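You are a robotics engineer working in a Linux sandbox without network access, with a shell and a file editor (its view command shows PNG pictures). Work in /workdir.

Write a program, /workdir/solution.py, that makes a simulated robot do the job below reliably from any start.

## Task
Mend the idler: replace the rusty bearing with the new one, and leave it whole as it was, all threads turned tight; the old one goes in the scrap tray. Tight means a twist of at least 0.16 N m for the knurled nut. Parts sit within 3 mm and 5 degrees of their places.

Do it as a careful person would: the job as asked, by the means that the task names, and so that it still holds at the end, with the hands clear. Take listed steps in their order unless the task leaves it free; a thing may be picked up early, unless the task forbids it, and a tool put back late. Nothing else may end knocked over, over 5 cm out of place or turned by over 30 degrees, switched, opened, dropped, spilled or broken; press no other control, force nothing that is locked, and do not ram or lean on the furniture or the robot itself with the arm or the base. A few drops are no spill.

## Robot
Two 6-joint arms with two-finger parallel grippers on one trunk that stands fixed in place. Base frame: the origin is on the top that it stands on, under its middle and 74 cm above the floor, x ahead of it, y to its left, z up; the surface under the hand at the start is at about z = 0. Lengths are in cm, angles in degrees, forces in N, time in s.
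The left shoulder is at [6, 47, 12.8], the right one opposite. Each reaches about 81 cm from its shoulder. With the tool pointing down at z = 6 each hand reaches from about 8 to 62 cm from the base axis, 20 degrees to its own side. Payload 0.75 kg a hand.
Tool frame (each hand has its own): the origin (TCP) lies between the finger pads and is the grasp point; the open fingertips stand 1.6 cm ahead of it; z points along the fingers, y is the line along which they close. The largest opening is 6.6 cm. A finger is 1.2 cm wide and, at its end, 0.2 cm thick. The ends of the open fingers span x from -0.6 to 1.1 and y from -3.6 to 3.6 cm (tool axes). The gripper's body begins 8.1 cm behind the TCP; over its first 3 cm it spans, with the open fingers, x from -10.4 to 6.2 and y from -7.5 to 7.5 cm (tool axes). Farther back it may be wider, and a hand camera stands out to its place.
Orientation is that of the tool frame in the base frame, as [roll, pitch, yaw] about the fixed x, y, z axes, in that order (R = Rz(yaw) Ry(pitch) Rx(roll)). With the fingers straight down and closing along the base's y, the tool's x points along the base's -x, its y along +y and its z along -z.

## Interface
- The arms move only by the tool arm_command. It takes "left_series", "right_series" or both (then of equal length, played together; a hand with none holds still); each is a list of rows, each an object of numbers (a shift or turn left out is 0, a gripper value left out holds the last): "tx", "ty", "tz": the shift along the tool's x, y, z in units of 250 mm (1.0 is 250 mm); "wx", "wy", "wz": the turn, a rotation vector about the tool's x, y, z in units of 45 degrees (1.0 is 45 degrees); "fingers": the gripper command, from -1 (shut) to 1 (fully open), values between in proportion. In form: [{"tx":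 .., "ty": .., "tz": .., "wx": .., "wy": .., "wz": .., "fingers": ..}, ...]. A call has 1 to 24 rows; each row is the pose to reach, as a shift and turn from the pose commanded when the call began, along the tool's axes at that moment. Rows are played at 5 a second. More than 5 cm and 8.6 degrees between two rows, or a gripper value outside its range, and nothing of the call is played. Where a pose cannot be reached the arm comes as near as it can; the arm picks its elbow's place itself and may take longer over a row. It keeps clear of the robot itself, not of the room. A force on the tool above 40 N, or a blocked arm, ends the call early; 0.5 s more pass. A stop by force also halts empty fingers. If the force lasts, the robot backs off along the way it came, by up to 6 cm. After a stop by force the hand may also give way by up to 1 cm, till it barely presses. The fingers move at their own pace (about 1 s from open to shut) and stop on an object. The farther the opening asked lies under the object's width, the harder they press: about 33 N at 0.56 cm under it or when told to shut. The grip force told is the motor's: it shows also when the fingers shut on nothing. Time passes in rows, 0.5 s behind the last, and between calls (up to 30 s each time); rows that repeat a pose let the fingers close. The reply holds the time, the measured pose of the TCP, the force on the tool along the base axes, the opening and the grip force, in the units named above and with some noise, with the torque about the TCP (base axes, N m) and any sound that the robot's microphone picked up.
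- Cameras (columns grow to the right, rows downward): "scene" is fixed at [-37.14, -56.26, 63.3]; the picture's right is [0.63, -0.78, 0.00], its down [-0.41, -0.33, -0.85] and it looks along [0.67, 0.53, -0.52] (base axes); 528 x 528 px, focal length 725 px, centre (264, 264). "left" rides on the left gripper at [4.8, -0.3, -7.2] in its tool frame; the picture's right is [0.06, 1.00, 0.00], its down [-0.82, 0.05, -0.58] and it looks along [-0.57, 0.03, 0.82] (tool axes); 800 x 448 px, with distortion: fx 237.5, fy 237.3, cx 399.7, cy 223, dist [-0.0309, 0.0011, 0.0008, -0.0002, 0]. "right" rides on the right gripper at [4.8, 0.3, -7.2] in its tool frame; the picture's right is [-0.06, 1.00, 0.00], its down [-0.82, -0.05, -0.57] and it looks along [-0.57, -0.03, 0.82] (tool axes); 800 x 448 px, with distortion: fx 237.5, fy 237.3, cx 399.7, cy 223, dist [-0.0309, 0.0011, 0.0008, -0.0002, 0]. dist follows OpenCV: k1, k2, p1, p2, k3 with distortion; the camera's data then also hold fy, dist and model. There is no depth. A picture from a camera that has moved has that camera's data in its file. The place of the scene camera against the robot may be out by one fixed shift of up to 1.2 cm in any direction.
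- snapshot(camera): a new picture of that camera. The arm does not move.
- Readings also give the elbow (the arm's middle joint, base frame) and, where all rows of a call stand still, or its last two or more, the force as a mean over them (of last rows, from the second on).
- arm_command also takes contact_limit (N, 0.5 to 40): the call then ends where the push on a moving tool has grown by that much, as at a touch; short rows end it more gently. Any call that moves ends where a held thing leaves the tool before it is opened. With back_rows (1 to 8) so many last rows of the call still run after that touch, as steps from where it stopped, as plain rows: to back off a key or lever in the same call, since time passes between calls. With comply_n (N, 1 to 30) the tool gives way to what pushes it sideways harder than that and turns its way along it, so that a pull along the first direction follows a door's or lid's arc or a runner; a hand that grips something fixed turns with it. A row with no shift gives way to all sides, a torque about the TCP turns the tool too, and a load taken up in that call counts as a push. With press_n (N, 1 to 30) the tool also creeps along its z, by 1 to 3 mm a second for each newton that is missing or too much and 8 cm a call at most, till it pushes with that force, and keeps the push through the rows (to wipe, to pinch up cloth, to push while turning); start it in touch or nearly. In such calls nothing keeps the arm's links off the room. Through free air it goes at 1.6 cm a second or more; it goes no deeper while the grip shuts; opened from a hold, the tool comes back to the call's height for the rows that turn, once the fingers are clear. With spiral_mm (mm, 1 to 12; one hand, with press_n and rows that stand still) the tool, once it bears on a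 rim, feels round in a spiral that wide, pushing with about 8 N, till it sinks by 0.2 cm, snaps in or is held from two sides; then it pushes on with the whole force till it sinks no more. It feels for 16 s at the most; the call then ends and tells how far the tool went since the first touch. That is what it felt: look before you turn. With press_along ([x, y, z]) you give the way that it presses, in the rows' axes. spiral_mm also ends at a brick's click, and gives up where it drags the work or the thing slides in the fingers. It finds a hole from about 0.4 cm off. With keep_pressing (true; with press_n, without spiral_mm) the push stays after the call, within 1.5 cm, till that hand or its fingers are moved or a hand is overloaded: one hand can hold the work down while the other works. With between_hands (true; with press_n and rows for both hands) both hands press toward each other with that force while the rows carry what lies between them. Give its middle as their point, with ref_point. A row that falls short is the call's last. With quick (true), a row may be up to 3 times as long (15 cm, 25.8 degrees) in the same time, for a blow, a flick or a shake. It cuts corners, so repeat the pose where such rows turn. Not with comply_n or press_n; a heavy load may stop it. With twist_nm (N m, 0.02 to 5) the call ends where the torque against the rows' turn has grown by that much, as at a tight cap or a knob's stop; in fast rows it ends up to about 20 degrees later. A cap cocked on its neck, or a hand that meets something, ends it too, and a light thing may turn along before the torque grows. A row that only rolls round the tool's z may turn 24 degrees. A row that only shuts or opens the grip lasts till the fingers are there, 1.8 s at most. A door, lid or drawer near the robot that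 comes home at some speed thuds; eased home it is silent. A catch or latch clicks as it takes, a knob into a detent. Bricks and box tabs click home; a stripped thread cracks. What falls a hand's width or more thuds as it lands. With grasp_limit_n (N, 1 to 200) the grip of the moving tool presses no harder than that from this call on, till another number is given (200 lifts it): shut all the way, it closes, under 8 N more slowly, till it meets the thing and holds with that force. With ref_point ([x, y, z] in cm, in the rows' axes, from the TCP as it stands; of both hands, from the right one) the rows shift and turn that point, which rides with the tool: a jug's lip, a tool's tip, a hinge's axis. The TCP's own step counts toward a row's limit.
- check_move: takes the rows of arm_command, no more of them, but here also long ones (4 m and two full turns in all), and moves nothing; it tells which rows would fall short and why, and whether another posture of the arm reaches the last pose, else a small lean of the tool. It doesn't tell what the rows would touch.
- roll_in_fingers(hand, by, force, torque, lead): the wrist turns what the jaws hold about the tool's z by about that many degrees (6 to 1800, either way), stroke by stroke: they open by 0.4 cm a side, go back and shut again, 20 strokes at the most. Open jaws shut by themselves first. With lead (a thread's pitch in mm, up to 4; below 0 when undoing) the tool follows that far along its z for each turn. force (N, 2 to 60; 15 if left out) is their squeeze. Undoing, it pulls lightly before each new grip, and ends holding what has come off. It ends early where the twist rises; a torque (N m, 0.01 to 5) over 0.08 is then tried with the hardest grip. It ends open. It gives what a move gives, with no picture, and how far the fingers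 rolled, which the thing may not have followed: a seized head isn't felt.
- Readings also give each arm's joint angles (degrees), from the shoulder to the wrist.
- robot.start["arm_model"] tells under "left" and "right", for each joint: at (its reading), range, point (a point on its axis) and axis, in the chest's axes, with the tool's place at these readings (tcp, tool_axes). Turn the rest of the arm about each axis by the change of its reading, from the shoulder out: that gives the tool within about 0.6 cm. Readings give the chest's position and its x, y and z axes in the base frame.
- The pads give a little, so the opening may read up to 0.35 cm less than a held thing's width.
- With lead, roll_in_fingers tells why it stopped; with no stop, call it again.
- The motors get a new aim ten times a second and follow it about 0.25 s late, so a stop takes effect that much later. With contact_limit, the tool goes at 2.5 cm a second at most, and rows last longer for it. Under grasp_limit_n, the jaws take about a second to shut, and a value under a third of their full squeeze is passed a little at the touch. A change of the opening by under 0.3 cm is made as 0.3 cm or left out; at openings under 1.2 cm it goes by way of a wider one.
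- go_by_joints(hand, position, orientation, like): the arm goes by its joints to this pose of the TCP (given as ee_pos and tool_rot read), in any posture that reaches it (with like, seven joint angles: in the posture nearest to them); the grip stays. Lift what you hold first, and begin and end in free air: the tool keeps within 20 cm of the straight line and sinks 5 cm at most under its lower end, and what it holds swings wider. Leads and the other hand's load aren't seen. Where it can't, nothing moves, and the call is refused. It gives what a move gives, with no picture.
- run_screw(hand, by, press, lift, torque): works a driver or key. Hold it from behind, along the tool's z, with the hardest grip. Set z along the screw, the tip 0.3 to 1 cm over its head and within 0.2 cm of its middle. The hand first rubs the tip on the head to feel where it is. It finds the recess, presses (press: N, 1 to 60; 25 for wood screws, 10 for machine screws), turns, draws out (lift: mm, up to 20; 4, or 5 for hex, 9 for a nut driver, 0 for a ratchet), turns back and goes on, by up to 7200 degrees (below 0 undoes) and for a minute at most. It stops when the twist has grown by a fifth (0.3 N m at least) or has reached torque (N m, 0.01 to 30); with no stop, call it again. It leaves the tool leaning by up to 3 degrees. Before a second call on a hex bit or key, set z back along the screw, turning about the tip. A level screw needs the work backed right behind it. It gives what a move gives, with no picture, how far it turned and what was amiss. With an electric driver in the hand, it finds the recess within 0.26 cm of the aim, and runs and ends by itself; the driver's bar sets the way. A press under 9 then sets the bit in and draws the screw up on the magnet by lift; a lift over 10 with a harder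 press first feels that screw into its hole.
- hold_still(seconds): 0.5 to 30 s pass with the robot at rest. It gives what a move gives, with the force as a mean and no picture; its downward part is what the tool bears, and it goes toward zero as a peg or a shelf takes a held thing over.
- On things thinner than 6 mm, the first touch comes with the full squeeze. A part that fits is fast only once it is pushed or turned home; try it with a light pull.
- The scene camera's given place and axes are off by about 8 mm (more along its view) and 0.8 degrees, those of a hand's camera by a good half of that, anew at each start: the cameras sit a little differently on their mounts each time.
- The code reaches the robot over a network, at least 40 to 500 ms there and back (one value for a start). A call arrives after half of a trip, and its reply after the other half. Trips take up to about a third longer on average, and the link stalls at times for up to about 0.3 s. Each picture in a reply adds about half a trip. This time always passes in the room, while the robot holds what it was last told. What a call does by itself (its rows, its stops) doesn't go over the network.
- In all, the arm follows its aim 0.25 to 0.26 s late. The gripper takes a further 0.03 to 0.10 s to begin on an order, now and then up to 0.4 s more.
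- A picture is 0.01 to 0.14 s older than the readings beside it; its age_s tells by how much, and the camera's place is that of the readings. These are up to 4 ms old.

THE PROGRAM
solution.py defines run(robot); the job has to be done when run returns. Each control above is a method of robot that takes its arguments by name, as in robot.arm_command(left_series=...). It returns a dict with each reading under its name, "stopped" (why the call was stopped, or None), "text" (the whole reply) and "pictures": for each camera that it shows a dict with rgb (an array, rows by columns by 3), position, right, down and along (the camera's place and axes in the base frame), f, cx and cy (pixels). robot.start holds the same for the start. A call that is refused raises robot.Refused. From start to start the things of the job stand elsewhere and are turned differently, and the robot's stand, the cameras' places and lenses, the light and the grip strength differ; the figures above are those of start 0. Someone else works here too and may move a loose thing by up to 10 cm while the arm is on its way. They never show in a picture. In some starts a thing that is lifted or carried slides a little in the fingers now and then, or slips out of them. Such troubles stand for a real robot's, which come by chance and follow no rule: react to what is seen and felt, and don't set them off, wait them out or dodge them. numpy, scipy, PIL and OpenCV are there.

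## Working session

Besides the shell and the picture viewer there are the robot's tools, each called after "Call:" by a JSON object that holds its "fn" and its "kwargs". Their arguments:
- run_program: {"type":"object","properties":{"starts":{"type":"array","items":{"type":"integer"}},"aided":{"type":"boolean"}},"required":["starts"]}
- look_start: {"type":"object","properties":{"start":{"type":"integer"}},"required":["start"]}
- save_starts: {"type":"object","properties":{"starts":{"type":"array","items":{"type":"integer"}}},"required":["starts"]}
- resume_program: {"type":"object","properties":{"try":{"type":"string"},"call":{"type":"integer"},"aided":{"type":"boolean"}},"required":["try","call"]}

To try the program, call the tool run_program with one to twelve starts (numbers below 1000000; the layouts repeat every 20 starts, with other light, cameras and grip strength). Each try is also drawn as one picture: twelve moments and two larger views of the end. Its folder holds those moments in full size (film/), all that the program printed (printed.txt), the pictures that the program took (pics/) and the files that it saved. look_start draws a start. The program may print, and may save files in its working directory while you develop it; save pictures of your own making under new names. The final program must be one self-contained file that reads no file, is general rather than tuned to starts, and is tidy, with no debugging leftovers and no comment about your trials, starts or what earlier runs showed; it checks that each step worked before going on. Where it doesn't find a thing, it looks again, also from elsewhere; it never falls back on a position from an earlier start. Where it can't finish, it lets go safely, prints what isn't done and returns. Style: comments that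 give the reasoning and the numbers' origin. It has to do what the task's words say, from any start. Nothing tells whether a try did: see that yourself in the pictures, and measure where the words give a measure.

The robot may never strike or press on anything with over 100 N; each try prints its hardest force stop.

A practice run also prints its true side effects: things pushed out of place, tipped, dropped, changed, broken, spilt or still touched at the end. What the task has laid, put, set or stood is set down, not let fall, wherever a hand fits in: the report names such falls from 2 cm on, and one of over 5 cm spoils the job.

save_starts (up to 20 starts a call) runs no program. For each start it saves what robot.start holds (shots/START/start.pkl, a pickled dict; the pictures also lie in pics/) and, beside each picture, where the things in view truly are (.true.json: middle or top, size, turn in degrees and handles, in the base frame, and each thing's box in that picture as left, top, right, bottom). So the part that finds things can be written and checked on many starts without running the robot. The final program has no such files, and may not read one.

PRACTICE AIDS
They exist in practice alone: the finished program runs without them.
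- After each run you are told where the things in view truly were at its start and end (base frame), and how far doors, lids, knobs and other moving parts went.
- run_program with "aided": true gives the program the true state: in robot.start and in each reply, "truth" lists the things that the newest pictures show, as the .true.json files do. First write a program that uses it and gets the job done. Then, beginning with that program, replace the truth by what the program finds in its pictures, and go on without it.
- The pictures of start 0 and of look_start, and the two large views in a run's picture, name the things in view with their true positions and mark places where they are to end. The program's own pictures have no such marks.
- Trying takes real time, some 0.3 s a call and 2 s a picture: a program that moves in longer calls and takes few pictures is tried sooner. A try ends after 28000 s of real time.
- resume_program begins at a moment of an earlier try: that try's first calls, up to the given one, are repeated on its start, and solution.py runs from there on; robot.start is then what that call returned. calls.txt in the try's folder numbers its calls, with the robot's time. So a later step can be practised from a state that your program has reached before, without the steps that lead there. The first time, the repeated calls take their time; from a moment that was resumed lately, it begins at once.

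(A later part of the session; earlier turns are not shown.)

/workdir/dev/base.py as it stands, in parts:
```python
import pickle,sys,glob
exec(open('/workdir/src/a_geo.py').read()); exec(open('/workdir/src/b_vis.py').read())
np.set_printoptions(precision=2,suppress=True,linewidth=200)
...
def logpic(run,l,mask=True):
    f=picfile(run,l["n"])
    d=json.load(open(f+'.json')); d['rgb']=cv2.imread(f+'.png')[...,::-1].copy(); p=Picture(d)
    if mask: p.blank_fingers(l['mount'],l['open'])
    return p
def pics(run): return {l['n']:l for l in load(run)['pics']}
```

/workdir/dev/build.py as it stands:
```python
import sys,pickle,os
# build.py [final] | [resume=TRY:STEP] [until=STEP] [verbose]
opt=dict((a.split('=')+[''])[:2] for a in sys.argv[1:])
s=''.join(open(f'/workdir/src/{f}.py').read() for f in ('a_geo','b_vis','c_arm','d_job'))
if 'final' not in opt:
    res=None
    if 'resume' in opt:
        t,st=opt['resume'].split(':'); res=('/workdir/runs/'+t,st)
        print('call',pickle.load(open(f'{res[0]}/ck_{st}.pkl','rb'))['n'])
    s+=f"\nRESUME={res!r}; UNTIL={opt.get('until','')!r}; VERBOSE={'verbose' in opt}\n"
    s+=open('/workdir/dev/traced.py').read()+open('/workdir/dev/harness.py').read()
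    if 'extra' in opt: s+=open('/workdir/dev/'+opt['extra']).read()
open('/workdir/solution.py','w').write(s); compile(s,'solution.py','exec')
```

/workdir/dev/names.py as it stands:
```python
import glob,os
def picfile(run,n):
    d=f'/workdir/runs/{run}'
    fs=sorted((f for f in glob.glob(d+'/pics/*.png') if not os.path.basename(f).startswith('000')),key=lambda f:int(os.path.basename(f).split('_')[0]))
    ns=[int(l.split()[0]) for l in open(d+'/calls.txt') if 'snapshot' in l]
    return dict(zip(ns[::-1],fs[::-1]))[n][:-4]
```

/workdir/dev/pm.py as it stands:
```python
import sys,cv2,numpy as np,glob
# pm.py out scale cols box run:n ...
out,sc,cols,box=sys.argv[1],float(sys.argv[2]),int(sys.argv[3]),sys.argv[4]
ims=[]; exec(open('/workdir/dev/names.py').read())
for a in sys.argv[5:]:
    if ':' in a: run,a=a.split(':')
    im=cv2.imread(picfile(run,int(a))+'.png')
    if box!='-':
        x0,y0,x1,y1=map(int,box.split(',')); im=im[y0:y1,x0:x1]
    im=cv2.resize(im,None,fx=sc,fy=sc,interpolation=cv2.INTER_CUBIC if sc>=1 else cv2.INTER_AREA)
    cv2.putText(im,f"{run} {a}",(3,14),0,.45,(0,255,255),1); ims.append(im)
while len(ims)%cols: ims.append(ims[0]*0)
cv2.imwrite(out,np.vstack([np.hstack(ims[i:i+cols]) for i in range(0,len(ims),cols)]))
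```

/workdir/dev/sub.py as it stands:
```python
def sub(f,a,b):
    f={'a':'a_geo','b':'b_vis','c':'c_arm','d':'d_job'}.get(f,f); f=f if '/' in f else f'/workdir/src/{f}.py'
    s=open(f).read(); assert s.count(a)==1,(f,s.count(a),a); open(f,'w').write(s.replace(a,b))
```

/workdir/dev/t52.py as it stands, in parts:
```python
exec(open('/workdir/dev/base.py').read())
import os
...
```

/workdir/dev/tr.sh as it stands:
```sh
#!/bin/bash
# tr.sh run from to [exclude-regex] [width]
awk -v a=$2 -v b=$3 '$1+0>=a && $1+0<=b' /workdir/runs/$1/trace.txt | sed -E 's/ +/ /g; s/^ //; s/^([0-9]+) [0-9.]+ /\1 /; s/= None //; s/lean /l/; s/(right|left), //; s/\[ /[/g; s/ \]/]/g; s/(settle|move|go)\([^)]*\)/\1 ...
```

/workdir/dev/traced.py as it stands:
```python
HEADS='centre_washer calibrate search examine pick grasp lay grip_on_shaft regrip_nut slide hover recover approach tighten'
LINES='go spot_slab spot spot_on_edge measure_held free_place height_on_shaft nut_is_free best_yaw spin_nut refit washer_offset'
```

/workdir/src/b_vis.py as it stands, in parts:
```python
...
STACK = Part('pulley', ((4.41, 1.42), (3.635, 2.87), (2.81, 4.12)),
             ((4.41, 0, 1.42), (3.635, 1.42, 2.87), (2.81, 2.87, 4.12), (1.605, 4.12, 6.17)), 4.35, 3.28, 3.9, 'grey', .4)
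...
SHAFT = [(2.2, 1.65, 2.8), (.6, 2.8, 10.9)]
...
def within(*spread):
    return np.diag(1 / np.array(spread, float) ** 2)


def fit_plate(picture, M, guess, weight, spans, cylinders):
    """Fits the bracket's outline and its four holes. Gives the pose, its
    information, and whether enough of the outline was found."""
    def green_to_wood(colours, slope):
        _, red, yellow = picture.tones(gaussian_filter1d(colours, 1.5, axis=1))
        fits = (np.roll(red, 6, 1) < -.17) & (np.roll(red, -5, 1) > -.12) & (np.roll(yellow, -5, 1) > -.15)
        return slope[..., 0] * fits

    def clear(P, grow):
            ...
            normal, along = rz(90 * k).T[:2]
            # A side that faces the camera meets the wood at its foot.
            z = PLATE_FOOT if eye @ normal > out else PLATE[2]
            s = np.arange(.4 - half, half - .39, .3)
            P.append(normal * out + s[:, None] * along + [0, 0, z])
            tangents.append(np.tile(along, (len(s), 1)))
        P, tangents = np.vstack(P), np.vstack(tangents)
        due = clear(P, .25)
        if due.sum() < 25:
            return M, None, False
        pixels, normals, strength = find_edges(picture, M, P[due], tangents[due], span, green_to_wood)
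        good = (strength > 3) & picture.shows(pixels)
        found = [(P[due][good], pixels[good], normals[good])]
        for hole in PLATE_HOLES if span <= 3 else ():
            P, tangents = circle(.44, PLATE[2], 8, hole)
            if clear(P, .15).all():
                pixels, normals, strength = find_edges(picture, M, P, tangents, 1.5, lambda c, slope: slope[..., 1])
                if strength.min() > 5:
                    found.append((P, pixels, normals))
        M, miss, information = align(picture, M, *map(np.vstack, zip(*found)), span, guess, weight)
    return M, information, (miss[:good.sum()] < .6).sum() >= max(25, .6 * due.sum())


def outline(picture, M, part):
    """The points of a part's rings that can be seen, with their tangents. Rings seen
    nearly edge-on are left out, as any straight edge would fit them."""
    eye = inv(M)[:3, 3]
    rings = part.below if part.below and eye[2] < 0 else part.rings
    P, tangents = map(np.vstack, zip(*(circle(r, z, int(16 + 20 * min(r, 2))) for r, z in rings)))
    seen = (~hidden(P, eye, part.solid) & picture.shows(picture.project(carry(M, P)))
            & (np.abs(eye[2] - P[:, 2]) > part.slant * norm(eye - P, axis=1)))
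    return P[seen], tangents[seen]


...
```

```bash
cd /workdir && cat dev/t45.py; dev/tr.sh 041_start185 88 102 "sighted True|refit" 170 | head -30; grep -B3 -A3 "sighted False" runs/041_start185/trace.txt | sed -E 's/ +/ /g' | cut -c1-150 | head -40; dev/tr.sh 041_start140 245 330 "sighted True|refit|settle|move|measure_held" 170 | grep -vE "TRUE (step|flan|end|knur|rusty|scrap|spares|idler)" | head -50
```

```text
import re,glob,sys
for f in sorted(glob.glob('/workdir/runs/0[23]*/trace.txt')):
    if f.split('/')[-2]<(sys.argv[1] if len(sys.argv)>1 else '027'): continue
    T=open(f).read()
    if '===== nuton' not in T or '===== rest' not in T: continue
    by=[float(x) for x in re.findall(r'TRUE idler bracket \[.*\] \d+ (\S+)',T)]
    if not by: continue
    S=T.split('===== nuton')[1]
    ys=[(float(z),float(y)) for z,y in re.findall(r'TRUE knurled nut \[.*, (\S+)\] \d+ (\S+)',S)]
    k=max(i for i,(z,y) in enumerate(ys) if z>11.8)
    ys=ys[k:]
    tot=0
    for (z0,a),(z1,b) in zip(ys,ys[1:]):
        d=(a-b)%360
        if d>350: d-=360
        tot+=d
    tw=re.findall(r'roll\(3, 2\) = (\S+).* Mz (\S+)',S)
    print(f.split('/')[-2],'start rel %4.0f'%((ys[0][1]-by[-1])%360),'end rel %4.0f'%((ys[-1][1]-by[-1])%360),'total',tot,'z',[z for z,_ in ys[:3]],' '.join(a+'/'+b for a,b in tw))
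88 roll(-332, 20) = -330.98 tip [0.12 -0.47 11.68] l1.2 q5 -165 open 2.51 Mz -0.08 part [-0.01 -0.15 10.67]/0.6 
88 spin_nut(-1) = True tip [0.12 -0.47 11.68] l1.2 q5 -165 open 2.51 Mz -0.08 part [-0.01 -0.15 10.67]/0.6 
91 settle tip [0.2 -0.41 11.13] l0.7 q5 -165 open 4.00 Mz 0.02 
92 roll(331.41) = 331.36 tip [0.32 -0.23 11.32] l0.8 q5 166 open 4.00 Mz -0.02 
93 TRUE knurled nut [41.0, 4.7, 11.4] 0 -174.0
93 height_on_shaft(nut, 0.05) = 10.70 tip [0.33 -0.24 11.33] l0.8 q5 166 open 4.00 Mz -0.02 
93 settle tip [0.33 -0.24 11.33] l0.8 q5 166 open 4.00 Mz -0.02 
94 grip(nut, [42.11 4.39 10.7]/0.0, 18) = True tip [0.21 -0.28 11.35] l0.8 q5 166 open 2.59 Mz 0.05 part [-0.06 -0.07 10.7]/0.1 
94 < regrip_nut tip [0.21 -0.28 11.35] l0.8 q5 166 open 2.59 Mz 0.05 part [-0.06 -0.07 10.7]/0.1 
95 roll(-332, 20) = -331.41 tip [0.1 -0.42 11.48] l1.1 q5 -165 open 2.51 Mz -0.05 part [-0.03 -0.11 10.82]/0.4 
95 spin_nut(-1) = True tip [0.1 -0.42 11.48] l1.1 q5 -165 open 2.51 Mz -0.05 part [-0.03 -0.11 10.82]/0.4 
97 STOPPED stopped in row 2 (left hand): the force on the tool passed its limit at 40 N (the readings are from after the stop); the commanded pose is now the measured one
 169 284.1 TRUE step pulley [41.4, 4.5, 12.5] 3 0
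 169 284.1 TRUE flanged bush [41.4, 4.5, 14.5] 3 0
 169 284.1 TRUE end washer [41.5, 4.5, 16.0] 3 0
 169 284.1 sighted False shift [ 0. 0. -0.]
 171 286.1 TRUE step pulley [41.4, 4.6, 14.4] 2 0
 171 286.1 TRUE flanged bush [41.5, 4.5, 16.4] 2 0
 171 286.1 TRUE end washer [41.5, 4.5, 17.8] 2 0
 171 286.1 sighted False shift [ 0. 0. -0.]
 173 288.0 TRUE step pulley [41.5, 4.6, 14.6] 2 0
 173 288.0 TRUE flanged bush [41.5, 4.6, 16.6] 2 0
 173 288.0 TRUE end washer [41.6, 4.5, 18.0] 2 0
 173 288.0 sighted False shift [ 0. 0. -0.]
 173 288.0 < slide = 12.11 tip [ 0.54 -0.11 16.35] lean 13.1 q5 -35 open 3.21 Mz 0.00 part [ 0.6 -0.07 12.11]/1.7 
 173 288.0 free_place(5, [2]) = [25. 4. 0.]/0.0 
 173 288.0 free_place(7.41, [1], [25. 4. 0.]/0.0) = [20. 18. 0.]/0.0 
245 spot_slab() = ([28.7 -32.7 0.]/0.0,0.87) 
245 ===== newon
246 go tip [11.94 -29.73 28.03] l0.5 q5 17 open 3.84 Mz 0.01 
248 go tip [9.38 27.99 15.1] l0.3 q5 2 open 5.00 Mz -0.02 
249 spot() = [33.45 19.68 0.59]/24.7 
249 < search = [33.45 19.68 0.59]/24.7 tip [9.38 27.99 15.1] l0.3 q5 2 open 5.00 Mz -0.02 
250 go tip [11.12 28.03 5.01] l10.4 q5 57 open 5.00 Mz -0.01 
252 go tip [9.8 27.35 4.97] l10.3 q5 -54 open 5.00 Mz -0.03 
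253 < examine = [33.28 19.83 0.82]/26.6 tip [9.8 27.35 4.97] l10.3 q5 -54 open 5.00 Mz -0.03 
255 go tip [10.47 27.04 6.23] l0.2 q5 -36 open 4.40 Mz -0.02 
268 grip(new bearing, [33.47 19.84 0.57]/27.0, 200) = True tip [10.63 27.17 0.89] l0.5 q5 -35 open 2.88 Mz 0.03 part [10.32 27.21 0.57]/27.0 
270 TRUE new bearing [33.4, 19.4, 3.2] 28 0
270 < grasp = True tip [10.71 27.11 2.87] l0.6 q5 -35 open 2.88 Mz -0.01 part [10.31 27.17 2.82]/28.1 
270 < pick tip [10.71 27.11 2.87] l0.6 q5 -35 open 2.88 Mz -0.01 part [10.31 27.17 2.82]/28.1 
270 free_place(5, [2]) = [14. 2. 0.]/0.0 
271 go tip [-9.06 9.35 3.21] l0.4 q5 -44 open 2.88 Mz -0.04 part [-9.38 9.59 3.16]/27.7 
272 TRUE new bearing [13.4, 1.7, 3.6] 28 0
281 lower([14. 2. -0.76]/0.0) = True tip [-9.13 9.15 0.67] l0.6 q5 -43 open 2.88 Mz -0.04 part [-9.46 9.4 0.61]/27.3 
285 TRUE new bearing [13.1, 1.7, 0.6] 0 0
285 < lay tip [-9.16 9.12 4.18] l0.7 q5 -43 open 3.88 Mz 0.02 
287 go tip [11.6 45.19 28.14] l0.0 q5 -16 open 3.88 Mz 0.03 
290 go tip [-9.7 8.46 14.64] l0.2 q5 -1 open 5.04 Mz 0.02 
291 spot() = [14.01 1.37 0.04]/1.7 
291 < search = [14.01 1.37 0.04]/1.7 tip [-9.7 8.46 14.64] l0.2 q5 -1 open 5.04 Mz 0.02 
292 go tip [-8.72 7.99 7.53] l5.9 q5 -17 open 5.04 Mz -0.02 
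294 go tip [-8.76 8.62 4.75] l10.3 q5 -53 open 5.04 Mz 0.08 
295 TRUE new bearing [10.9, -5.9, 0.6] 0 0
295 < examine tip [-8.76 8.62 4.75] l10.3 q5 -53 open 5.04 Mz 0.08 
295 < pick tip [-8.76 8.62 4.75] l10.3 q5 -53 open 5.04 Mz 0.08 
297 go tip [-9.24 7.9 14.97] l0.2 q5 -0 open 5.04 Mz -0.01 
298 TRUE new bearing [10.5, -7.4, 0.6] 0 0
298 spot() = [11.12 -8.08 0.05]/27.9 
298 < search = [11.12 -8.08 0.05]/27.9 tip [-9.24 7.9 14.97] l0.2 q5 -0 open 5.04 Mz -0.01 
299 go tip [-12.35 -0.39 5.03] l10.5 q5 18 open 5.04 Mz -0.02 
301 go tip [-11.34 -0.14 4.96] l10.3 q5 -56 open 5.04 Mz -0.06 
302 < examine = [11.3 -7.72 0.18]/0.0 tip [-11.34 -0.14 4.96] l10.3 q5 -56 open 5.04 Mz -0.06 
305 go tip [-12.09 0.38 5.51] l0.1 q5 119 open 4.44 Mz -0.02 
322 grip(new bearing, [11.16 -7.56 0.12]/0.1, 200) = True tip [-12.37 0.55 0.49] l0.2 q5 119 open 2.88 Mz 0.01 part [-12.1 0.34 0.12]/0.2 
324 TRUE new bearing [10.5, -7.4, 2.5] 0 0
324 < grasp = True tip [-12.39 0.55 2.4] l0.3 q5 119 open 2.88 Mz 0.00 part [-12.07 0.31 2.06]/0.3 
324 < pick tip [-12.39 0.55 2.4] l0.3 q5 119 open 2.88 Mz 0.00 part [-12.07 0.31 2.06]/0.3 
327 go tip [-0.14 -0.45 12.37] l0.4 q5 -0 open 2.88 Mz -0.02 part [0.01 -0.09 12.03]/0.4 
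328 TRUE new bearing [22.6, -7.6, 12.5] 0 0
328 < approach = pic tip [-0.15 -0.45 12.37] l0.4 q5 -0 open 2.88 Mz -0.02 part [0.01 -0.08 12.03]/0.4 
330 TRUE new bearing [22.5, -7.5, 11.7] 0 0
330 < hover tip [-0.16 -0.36 11.62] l0.1 q5 -1 open 2.88 Mz 0.02 part [-0.01 0. 11.3]/0.3 
```

```bash
cd /workdir && sed -i "s#runs/0\[23\]\*#runs/0*#" dev/t45.py; python3 dev/t45.py 041; dev/tr.sh 041_start185 128 175 "refit" 170 | grep -vE "TRUE (flan|end|knur|rusty|scrap|spares)" | head -60; python3 dev/pm.py tmp/a.png 1 2 - 041_start185:165 167 169 173
```

```text
041_start124 start rel  157 end rel  163 total 2154.0 z [12.1, 11.5, 11.4] 1.47/0.36
041_start133 start rel  159 end rel  169 total 2150.0 z [12.0, 11.5, 11.4] 1.92/0.22 2.64/0.27 2.81/0.32
041_start138 start rel  164 end rel  162 total 2162.0 z [12.6, 11.8, 11.5] 2.04/0.27 2.78/0.27 3.16/0.33 2.68/0.33 2.70/0.47
041_start139 start rel  134 end rel  132 total 2162.0 z [12.1, 11.5, 11.4] 1.88/0.31 2.75/0.30 3.04/0.32 2.33/0.54
041_start140 start rel  123 end rel  129 total 2154.0 z [12.0, 11.5, 11.4] 1.79/0.30 2.75/0.30
041_start142 start rel  175 end rel  175 total 2160.0 z [11.9, 11.5, 11.4] 1.48/0.32
041_start147 start rel  170 end rel  169 total 2161.0 z [12.3, 11.5, 11.4] 1.93/0.29 3.01/0.28 2.84/0.31 2.92/0.37 1.92/0.53
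041_start149 start rel  114 end rel  120 total 2154.0 z [12.0, 11.5, 11.4] 1.80/0.23 3.41/0.20 3.14/0.17 3.47/0.17 2.55/0.18 2.57/0.21 2.68/0.27 3.13/0.28 2.68/0.40
041_start151 start rel  147 end rel  150 total 2157.0 z [12.0, 11.5, 11.4] 2.00/0.20 3.20/0.25 2.59/0.24 3.22/0.19 3.33/0.15 3.14/0.05 2.65/0.16 2.62/0.28 2.84/0.40 2.66/0.38
041_start153 start rel  159 end rel  156 total 2163.0 z [12.2, 11.5, 11.4] 1.93/0.35 2.93/0.24 2.99/0.35 2.48/0.52
041_start155 start rel  168 end rel  169 total 2159.0 z [12.1, 11.5, 11.4] 2.32/0.23 2.39/0.29 3.07/0.36 3.05/0.38 2.68/0.35
041_start185 start rel  167 end rel  168 total 2159.0 z [12.3, 11.5, 11.4] 1.68/0.35 2.99/0.36 2.78/0.34
128 < lay tip [-10.39 13.86 4.29] l0.7 q5 -2 open 3.59 Mz 0.06 
128 ===== stackoff
130 go tip [-0.13 0.04 12.78] l10.6 q5 -34 open 4.67 Mz -0.07 
131 sighted True shift [0.01 -0.12 -0.01]
131 < approach = pic tip [-0.03 0.11 12.77] l10.5 q5 -34 open 4.67 Mz -0.07 
131 settle tip [-0.03 0.11 12.77] l10.5 q5 -34 open 4.67 Mz -0.07 
132 move tip [-0.15 0.05 10.55] l11.1 q5 -35 open 4.67 Mz 0.00 
133 sighted True shift [-0.06 -0.02 0.05]
134 move tip [-0.15 -0.06 8.18] l10.9 q5 -35 open 4.67 Mz 0.01 
135 sighted True shift [-0.04 0.06 -0.02]
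144 settle tip [0.09 0.04 8.15] l11.7 q5 -37 open 4.64 Mz -0.04 
145 grip(pulley, [42.13 4.44 3.9]/0.0, 200) = True tip [0.04 -0.04 8.14] l11.6 q5 -37 open 3.21 Mz -0.08 part [0. 0. 3.9]/0.4 
145 < grip_on_shaft tip [0.04 -0.04 8.14] l11.6 q5 -37 open 3.21 Mz -0.08 part [0. 0. 3.9]/0.4 
147 TRUE step pulley [41.0, 4.7, 6.6] 0 0
147 sighted True shift [0.04 -0.02 0.03]
149 TRUE step pulley [41.1, 4.7, 7.4] 0 0
149 sighted True shift [0. -0.03 0.01]
151 TRUE step pulley [41.1, 4.7, 8.3] 1 0
151 sighted True shift [-0.02 -0.01 0.01]
153 TRUE step pulley [41.1, 4.7, 8.9] 1 0
153 sighted True shift [0.01 -0.03 -0.02]
155 TRUE step pulley [41.1, 4.7, 9.2] 1 0
155 sighted True shift [0.02 0.02 0.01]
157 TRUE step pulley [41.1, 4.7, 9.4] 2 0
157 sighted True shift [0. 0.01 -0.01]
159 TRUE step pulley [41.1, 4.7, 9.6] 2 0
159 sighted True shift [-0.01 -0.04 0.]
161 TRUE step pulley [41.1, 4.7, 9.7] 2 0
161 sighted True shift [0.01 0.01 0.]
163 TRUE step pulley [41.1, 4.7, 9.9] 1 0
163 sighted True shift [0.04 0.02 0.01]
165 TRUE step pulley [41.1, 4.6, 10.5] 2 0
165 sighted True shift [-0.02 -0. -0.01]
167 TRUE step pulley [41.1, 4.6, 11.3] 3 0
167 sighted True shift [0. -0.02 -0.01]
169 TRUE step pulley [41.4, 4.5, 12.5] 3 0
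169 sighted False shift [0. 0. -0.]
171 TRUE step pulley [41.4, 4.6, 14.4] 2 0
171 sighted False shift [0. 0. -0.]
173 TRUE step pulley [41.5, 4.6, 14.6] 2 0
173 sighted False shift [0. 0. -0.]
173 < slide = 12.11 tip [0.54 -0.11 16.35] l13.1 q5 -35 open 3.21 Mz 0.00 part [0.6 -0.07 12.11]/1.7 
173 free_place(5, [2]) = [25. 4. 0.]/0.0 
173 free_place(7.41, [1], [25. 4. 0.]/0.0) = [20. 18. 0.]/0.0 
175 go tip [-22.09 13.4 6.78] l12.3 q5 -2 open 3.21 Mz -0.04 part [-22.09 13.41 2.54]/0.7 
```

View /workdir/tmp/a.png

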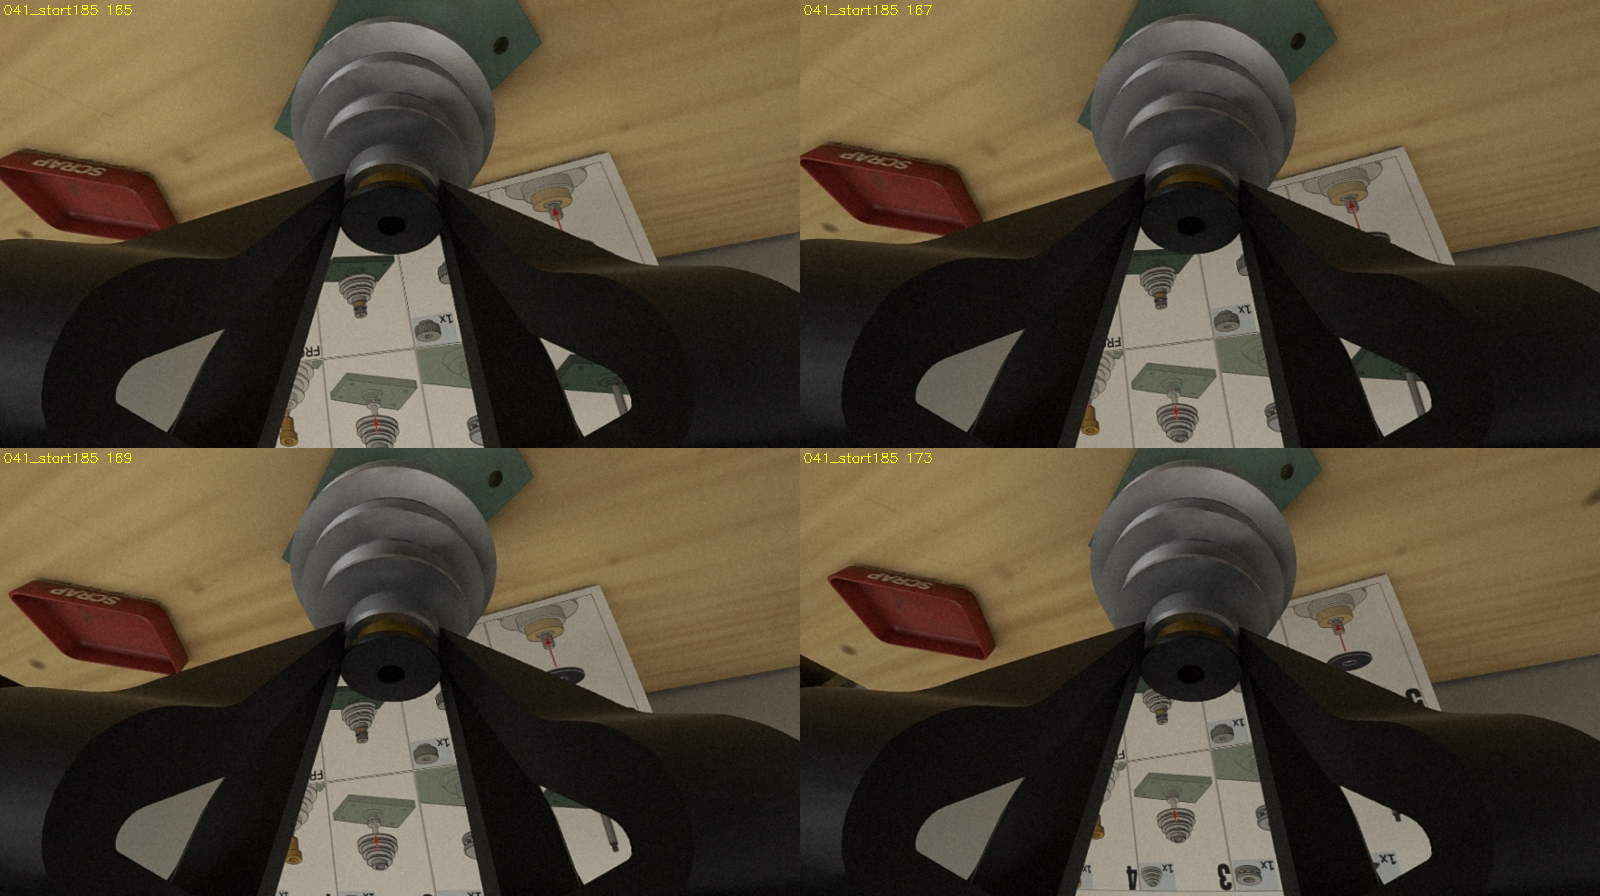

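```bash
cd /workdir && cat > dev/t53.py <<'E'
import os
src=open('/workdir/src/b_vis.py').read()
exec(open('/workdir/dev/base.py').read())
exec(src[src.index('def fit_plate'):src.index('def outline')].replace('if due.sum() < 25','if due.sum() < 5').replace('(miss[:good.sum()] < .6).sum() >= max(25, .6 * due.sum())','((miss[:good.sum()] < .6).sum(),good.sum(),due.sum())'))
from multiprocessing import Pool
def one(run):
    P=pics(run); res=[]
    for n,l in P.items():
        if l['part'] and 'pulley' in str(l['part']) and l['B'] is not None:
            H=l['tool']@l['held']
            if norm((H-l['B'])[:2,3])<.8 and H[2,3]>9.5:
                p=logpic(run,l); z=H[2,3]; G=inv(l['cam'])@l['B']
                M,_,r=fit_plate(p,G,G,within(.12,.12,.08,.2,.2,.5),(6,3,2),SHAFT+[(r,z+a,z+b) for r,a,b in STACK.solid])
                res.append(f"{n}:{r[0]}/{r[1]}/{r[2]}")
    return run+' '+' '.join(res)
with Pool(8) as p:
    for s in p.imap(one,[r for r in sorted(os.listdir('runs')) if r[:3] in sys.argv[1:]]): print(s)
E
OMP_NUM_THREADS=1 python3 dev/t53.py 041
```

```text
041_start124 150:95/96/96 152:94/95/95 154:92/94/94 156:94/94/94 158:87/87/87 160:75/78/79 162:76/77/77 362:91/93/93 364:87/93/93 366:94/97/97 372:95/97/97
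041_start133 147:56/56/56 149:53/53/53 151:49/49/49 153:49/49/49 155:49/49/49 157:46/46/46 159:37/37/37 161:37/37/37 363:57/57/57 365:54/56/56 369:55/55/55 371:57/58/58 377:56/57/57
041_start138 199:98/98/98 201:96/96/96 203:96/96/96 205:95/95/95 207:94/94/94 209:94/94/94 211:94/94/94 213:94/94/94 215:94/94/94 217:93/93/94 415:93/93/93 417:94/94/94 427:95/95/95 429:95/95/95 431:96/96/96 441:97/97/97 445:97/97/97
041_start139 173:81/92/92 175:82/87/87 177:80/85/85 179:78/84/84 181:75/82/82 183:73/82/82 394:76/84/84 396:77/86/86 399:81/86/86 401:86/91/91 403:84/90/90
041_start140 164:94/94/94 166:95/95/95 168:94/94/94 170:93/93/93 172:93/93/93 174:91/91/91 176:91/91/91 393:94/94/94 395:94/94/94 397:97/97/97
041_start142 158:93/93/93 160:91/91/91 162:92/92/92 164:90/90/90 166:90/90/90 168:86/86/86 170:88/88/88 357:90/90/90 359:89/90/90 362:94/94/94 364:94/94/94 374:95/95/95 384:92/92/92 387:95/95/95 390:92/92/92
041_start147 139:87/90/92 141:85/92/92 143:85/91/91 145:77/85/87 147:75/83/83 385:83/92/92 387:86/94/94 389:86/93/93
041_start149 155:97/97/97 157:91/95/95 159:88/93/93 161:87/93/93 163:88/93/93 165:90/93/93 396:89/93/93 398:92/95/95 401:87/95/95 403:94/97/97 407:94/97/97
041_start151 163:70/70/70 165:69/69/69 167:69/69/69 169:58/59/59 171:58/58/58 173:57/57/58 175:56/56/58 177:54/54/58 401:74/74/74 403:78/78/78 406:73/73/73 408:79/80/80 413:74/74/74
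041_start153 141:90/90/90 143:86/86/86 145:89/89/89 147:85/85/85 149:79/79/79 151:79/79/79 153:80/80/80 351:90/90/90 353:94/94/94 356:91/91/91 358:91/91/91
041_start155 143:86/86/86 145:76/83/83 147:77/81/81 149:82/83/83 151:77/81/81 153:70/71/71 351:86/91/91 353:90/92/92 357:92/93/93 359:93/94/94 366:92/93/93
041_start185 169:15/15/15 171:11/11/11 173:11/11/11 402:25/26/26 404:30/30/30 408:29/30/30 410:30/30/30 418:31/31/31
```

```bash
cd /workdir && python3 - <<'E'
exec(open('/workdir/dev/sub.py').read())
sub('b','if due.sum() < 25:','if due.sum() < 12:')
sub('b','>= max(25, .6 * due.sum())','>= max(12, .6 * due.sum())')
E
python3 dev/build.py; dev/tr.sh 041_start151 540 566 "refit|sighted" 170 | grep -vE "TRUE (flan|end|step|rusty|scrap|spares)" | head -60
```

```text
541 settle tip [0.1 -0.38 10.79] l0.5 q5 -166 open 4.01 Mz 0.02 
542 grip(nut, [23.71 6.43 10.18]/0.0, 18) = True tip [0.01 -0.32 10.71] l0.7 q5 -166 open 2.58 Mz 0.03 part [-0.04 -0.01 10.18]/0.6 
542 < regrip_nut tip [0.01 -0.32 10.71] l0.7 q5 -166 open 2.58 Mz 0.03 part [-0.04 -0.01 10.18]/0.6 
544 STOPPED stopped in row 15 (left hand): the torque grew by the amount asked; the commanded pose is now the measured one F [3.1, -7.5, 6.3]
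544 roll(332, 14, twist_nm=0.10) = 195.22 tip [-0.01 0.47 10.63] l0.7 q5 29 open 2.51 Mz -0.26 part [-0.03 0.16 10.09]/1.0 STOP stopped in row 15 (left hand): the torque 
544 spin_nut(1, twist_nm=0.10) = False tip [-0.01 0.47 10.63] l0.7 q5 29 open 2.51 Mz -0.26 part [-0.03 0.16 10.09]/1.0 STOP stopped in row 15 (left hand): the torque gre
545 settle tip [-0.03 0.45 10.63] l0.7 q5 28 open 4.01 Mz -0.05 
546 roll(-48.45) = -48.74 tip [-0.33 0.39 10.59] l0.8 q5 -20 open 4.01 Mz 0.00 
547 TRUE knurled nut [23.7, 5.9, 10.9] 0 83.0
547 height_on_shaft(nut, 0.05) = 10.09 tip [-0.3 0.35 10.59] l0.8 q5 -20 open 4.01 Mz 0.00 
549 settle tip [0.05 -0.01 10.62] l0.2 q5 -20 open 4.01 Mz 0.04 
550 grip(nut, [23.69 6.45 10.09]/0.0, 200) = True tip [0.05 -0.08 10.68] l0.2 q5 -20 open 2.58 Mz 0.02 part [-0.02 -0.02 10.09]/0.0 
550 < regrip_nut tip [0.05 -0.08 10.68] l0.2 q5 -20 open 2.58 Mz 0.02 part [-0.02 -0.02 10.09]/0.0 
551 roll(3, 2) = 2.00 tip [0.04 -0.08 10.68] l0.2 q5 -18 open 2.58 Mz 0.20 part [-0.02 -0.02 10.09]/0.0 
552 roll(3, 2) = 3.20 tip [0.04 -0.09 10.68] l0.1 q5 -15 open 2.58 Mz 0.25 part [-0.02 -0.02 10.09]/0.1 
553 roll(3, 2) = 2.59 tip [0.03 -0.09 10.68] l0.2 q5 -12 open 2.58 Mz 0.24 part [-0.02 -0.02 10.09]/0.1 
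554 roll(3, 2) = 3.22 tip [0.04 -0.1 10.68] l0.2 q5 -9 open 2.56 Mz 0.19 part [-0.01 -0.02 10.09]/0.1 
555 roll(3, 2) = 3.33 tip [0.05 -0.11 10.68] l0.3 q5 -5 open 2.55 Mz 0.15 part [-0. -0.03 10.09]/0.2 
556 roll(3, 2) = 3.14 tip [0.07 -0.16 10.68] l0.4 q5 -2 open 2.51 Mz 0.05 part [0.03 -0.08 10.1]/0.3 
557 roll(3, 2) = 2.65 tip [0.07 -0.19 10.67] l0.5 q5 0 open 2.49 Mz 0.16 part [0.03 -0.11 10.09]/0.3 
558 roll(3, 2) = 2.62 tip [0.06 -0.2 10.68] l0.5 q5 3 open 2.47 Mz 0.28 part [0.03 -0.12 10.1]/0.4 
559 roll(3, 2) = 2.84 tip [0.04 -0.22 10.69] l0.5 q5 6 open 2.47 Mz 0.40 part [0.01 -0.14 10.1]/0.4 
560 roll(3, 2) = 2.66 tip [0.03 -0.23 10.69] l0.5 q5 8 open 2.47 Mz 0.38 part [0. -0.15 10.1]/0.4 
560 < tighten = True tip [0.03 -0.23 10.69] l0.5 q5 8 open 2.47 Mz 0.38 part [0. -0.15 10.1]/0.4 
563 move tip [-0.01 -0.3 12.82] l0.6 q5 6 open 4.46 Mz 0.00 
564 TRUE knurled nut [23.7, 5.9, 10.9] 0 70.0
564 height_on_shaft(nut, 0.10) = 10.07 tip [-0.03 -0.32 12.8] l0.6 q5 6 open 4.46 Mz 0.00 
564 ===== rest
566 go tip [11.05 31.42 27.84] l0.4 q5 -18 open 4.46 Mz -0.02 
```

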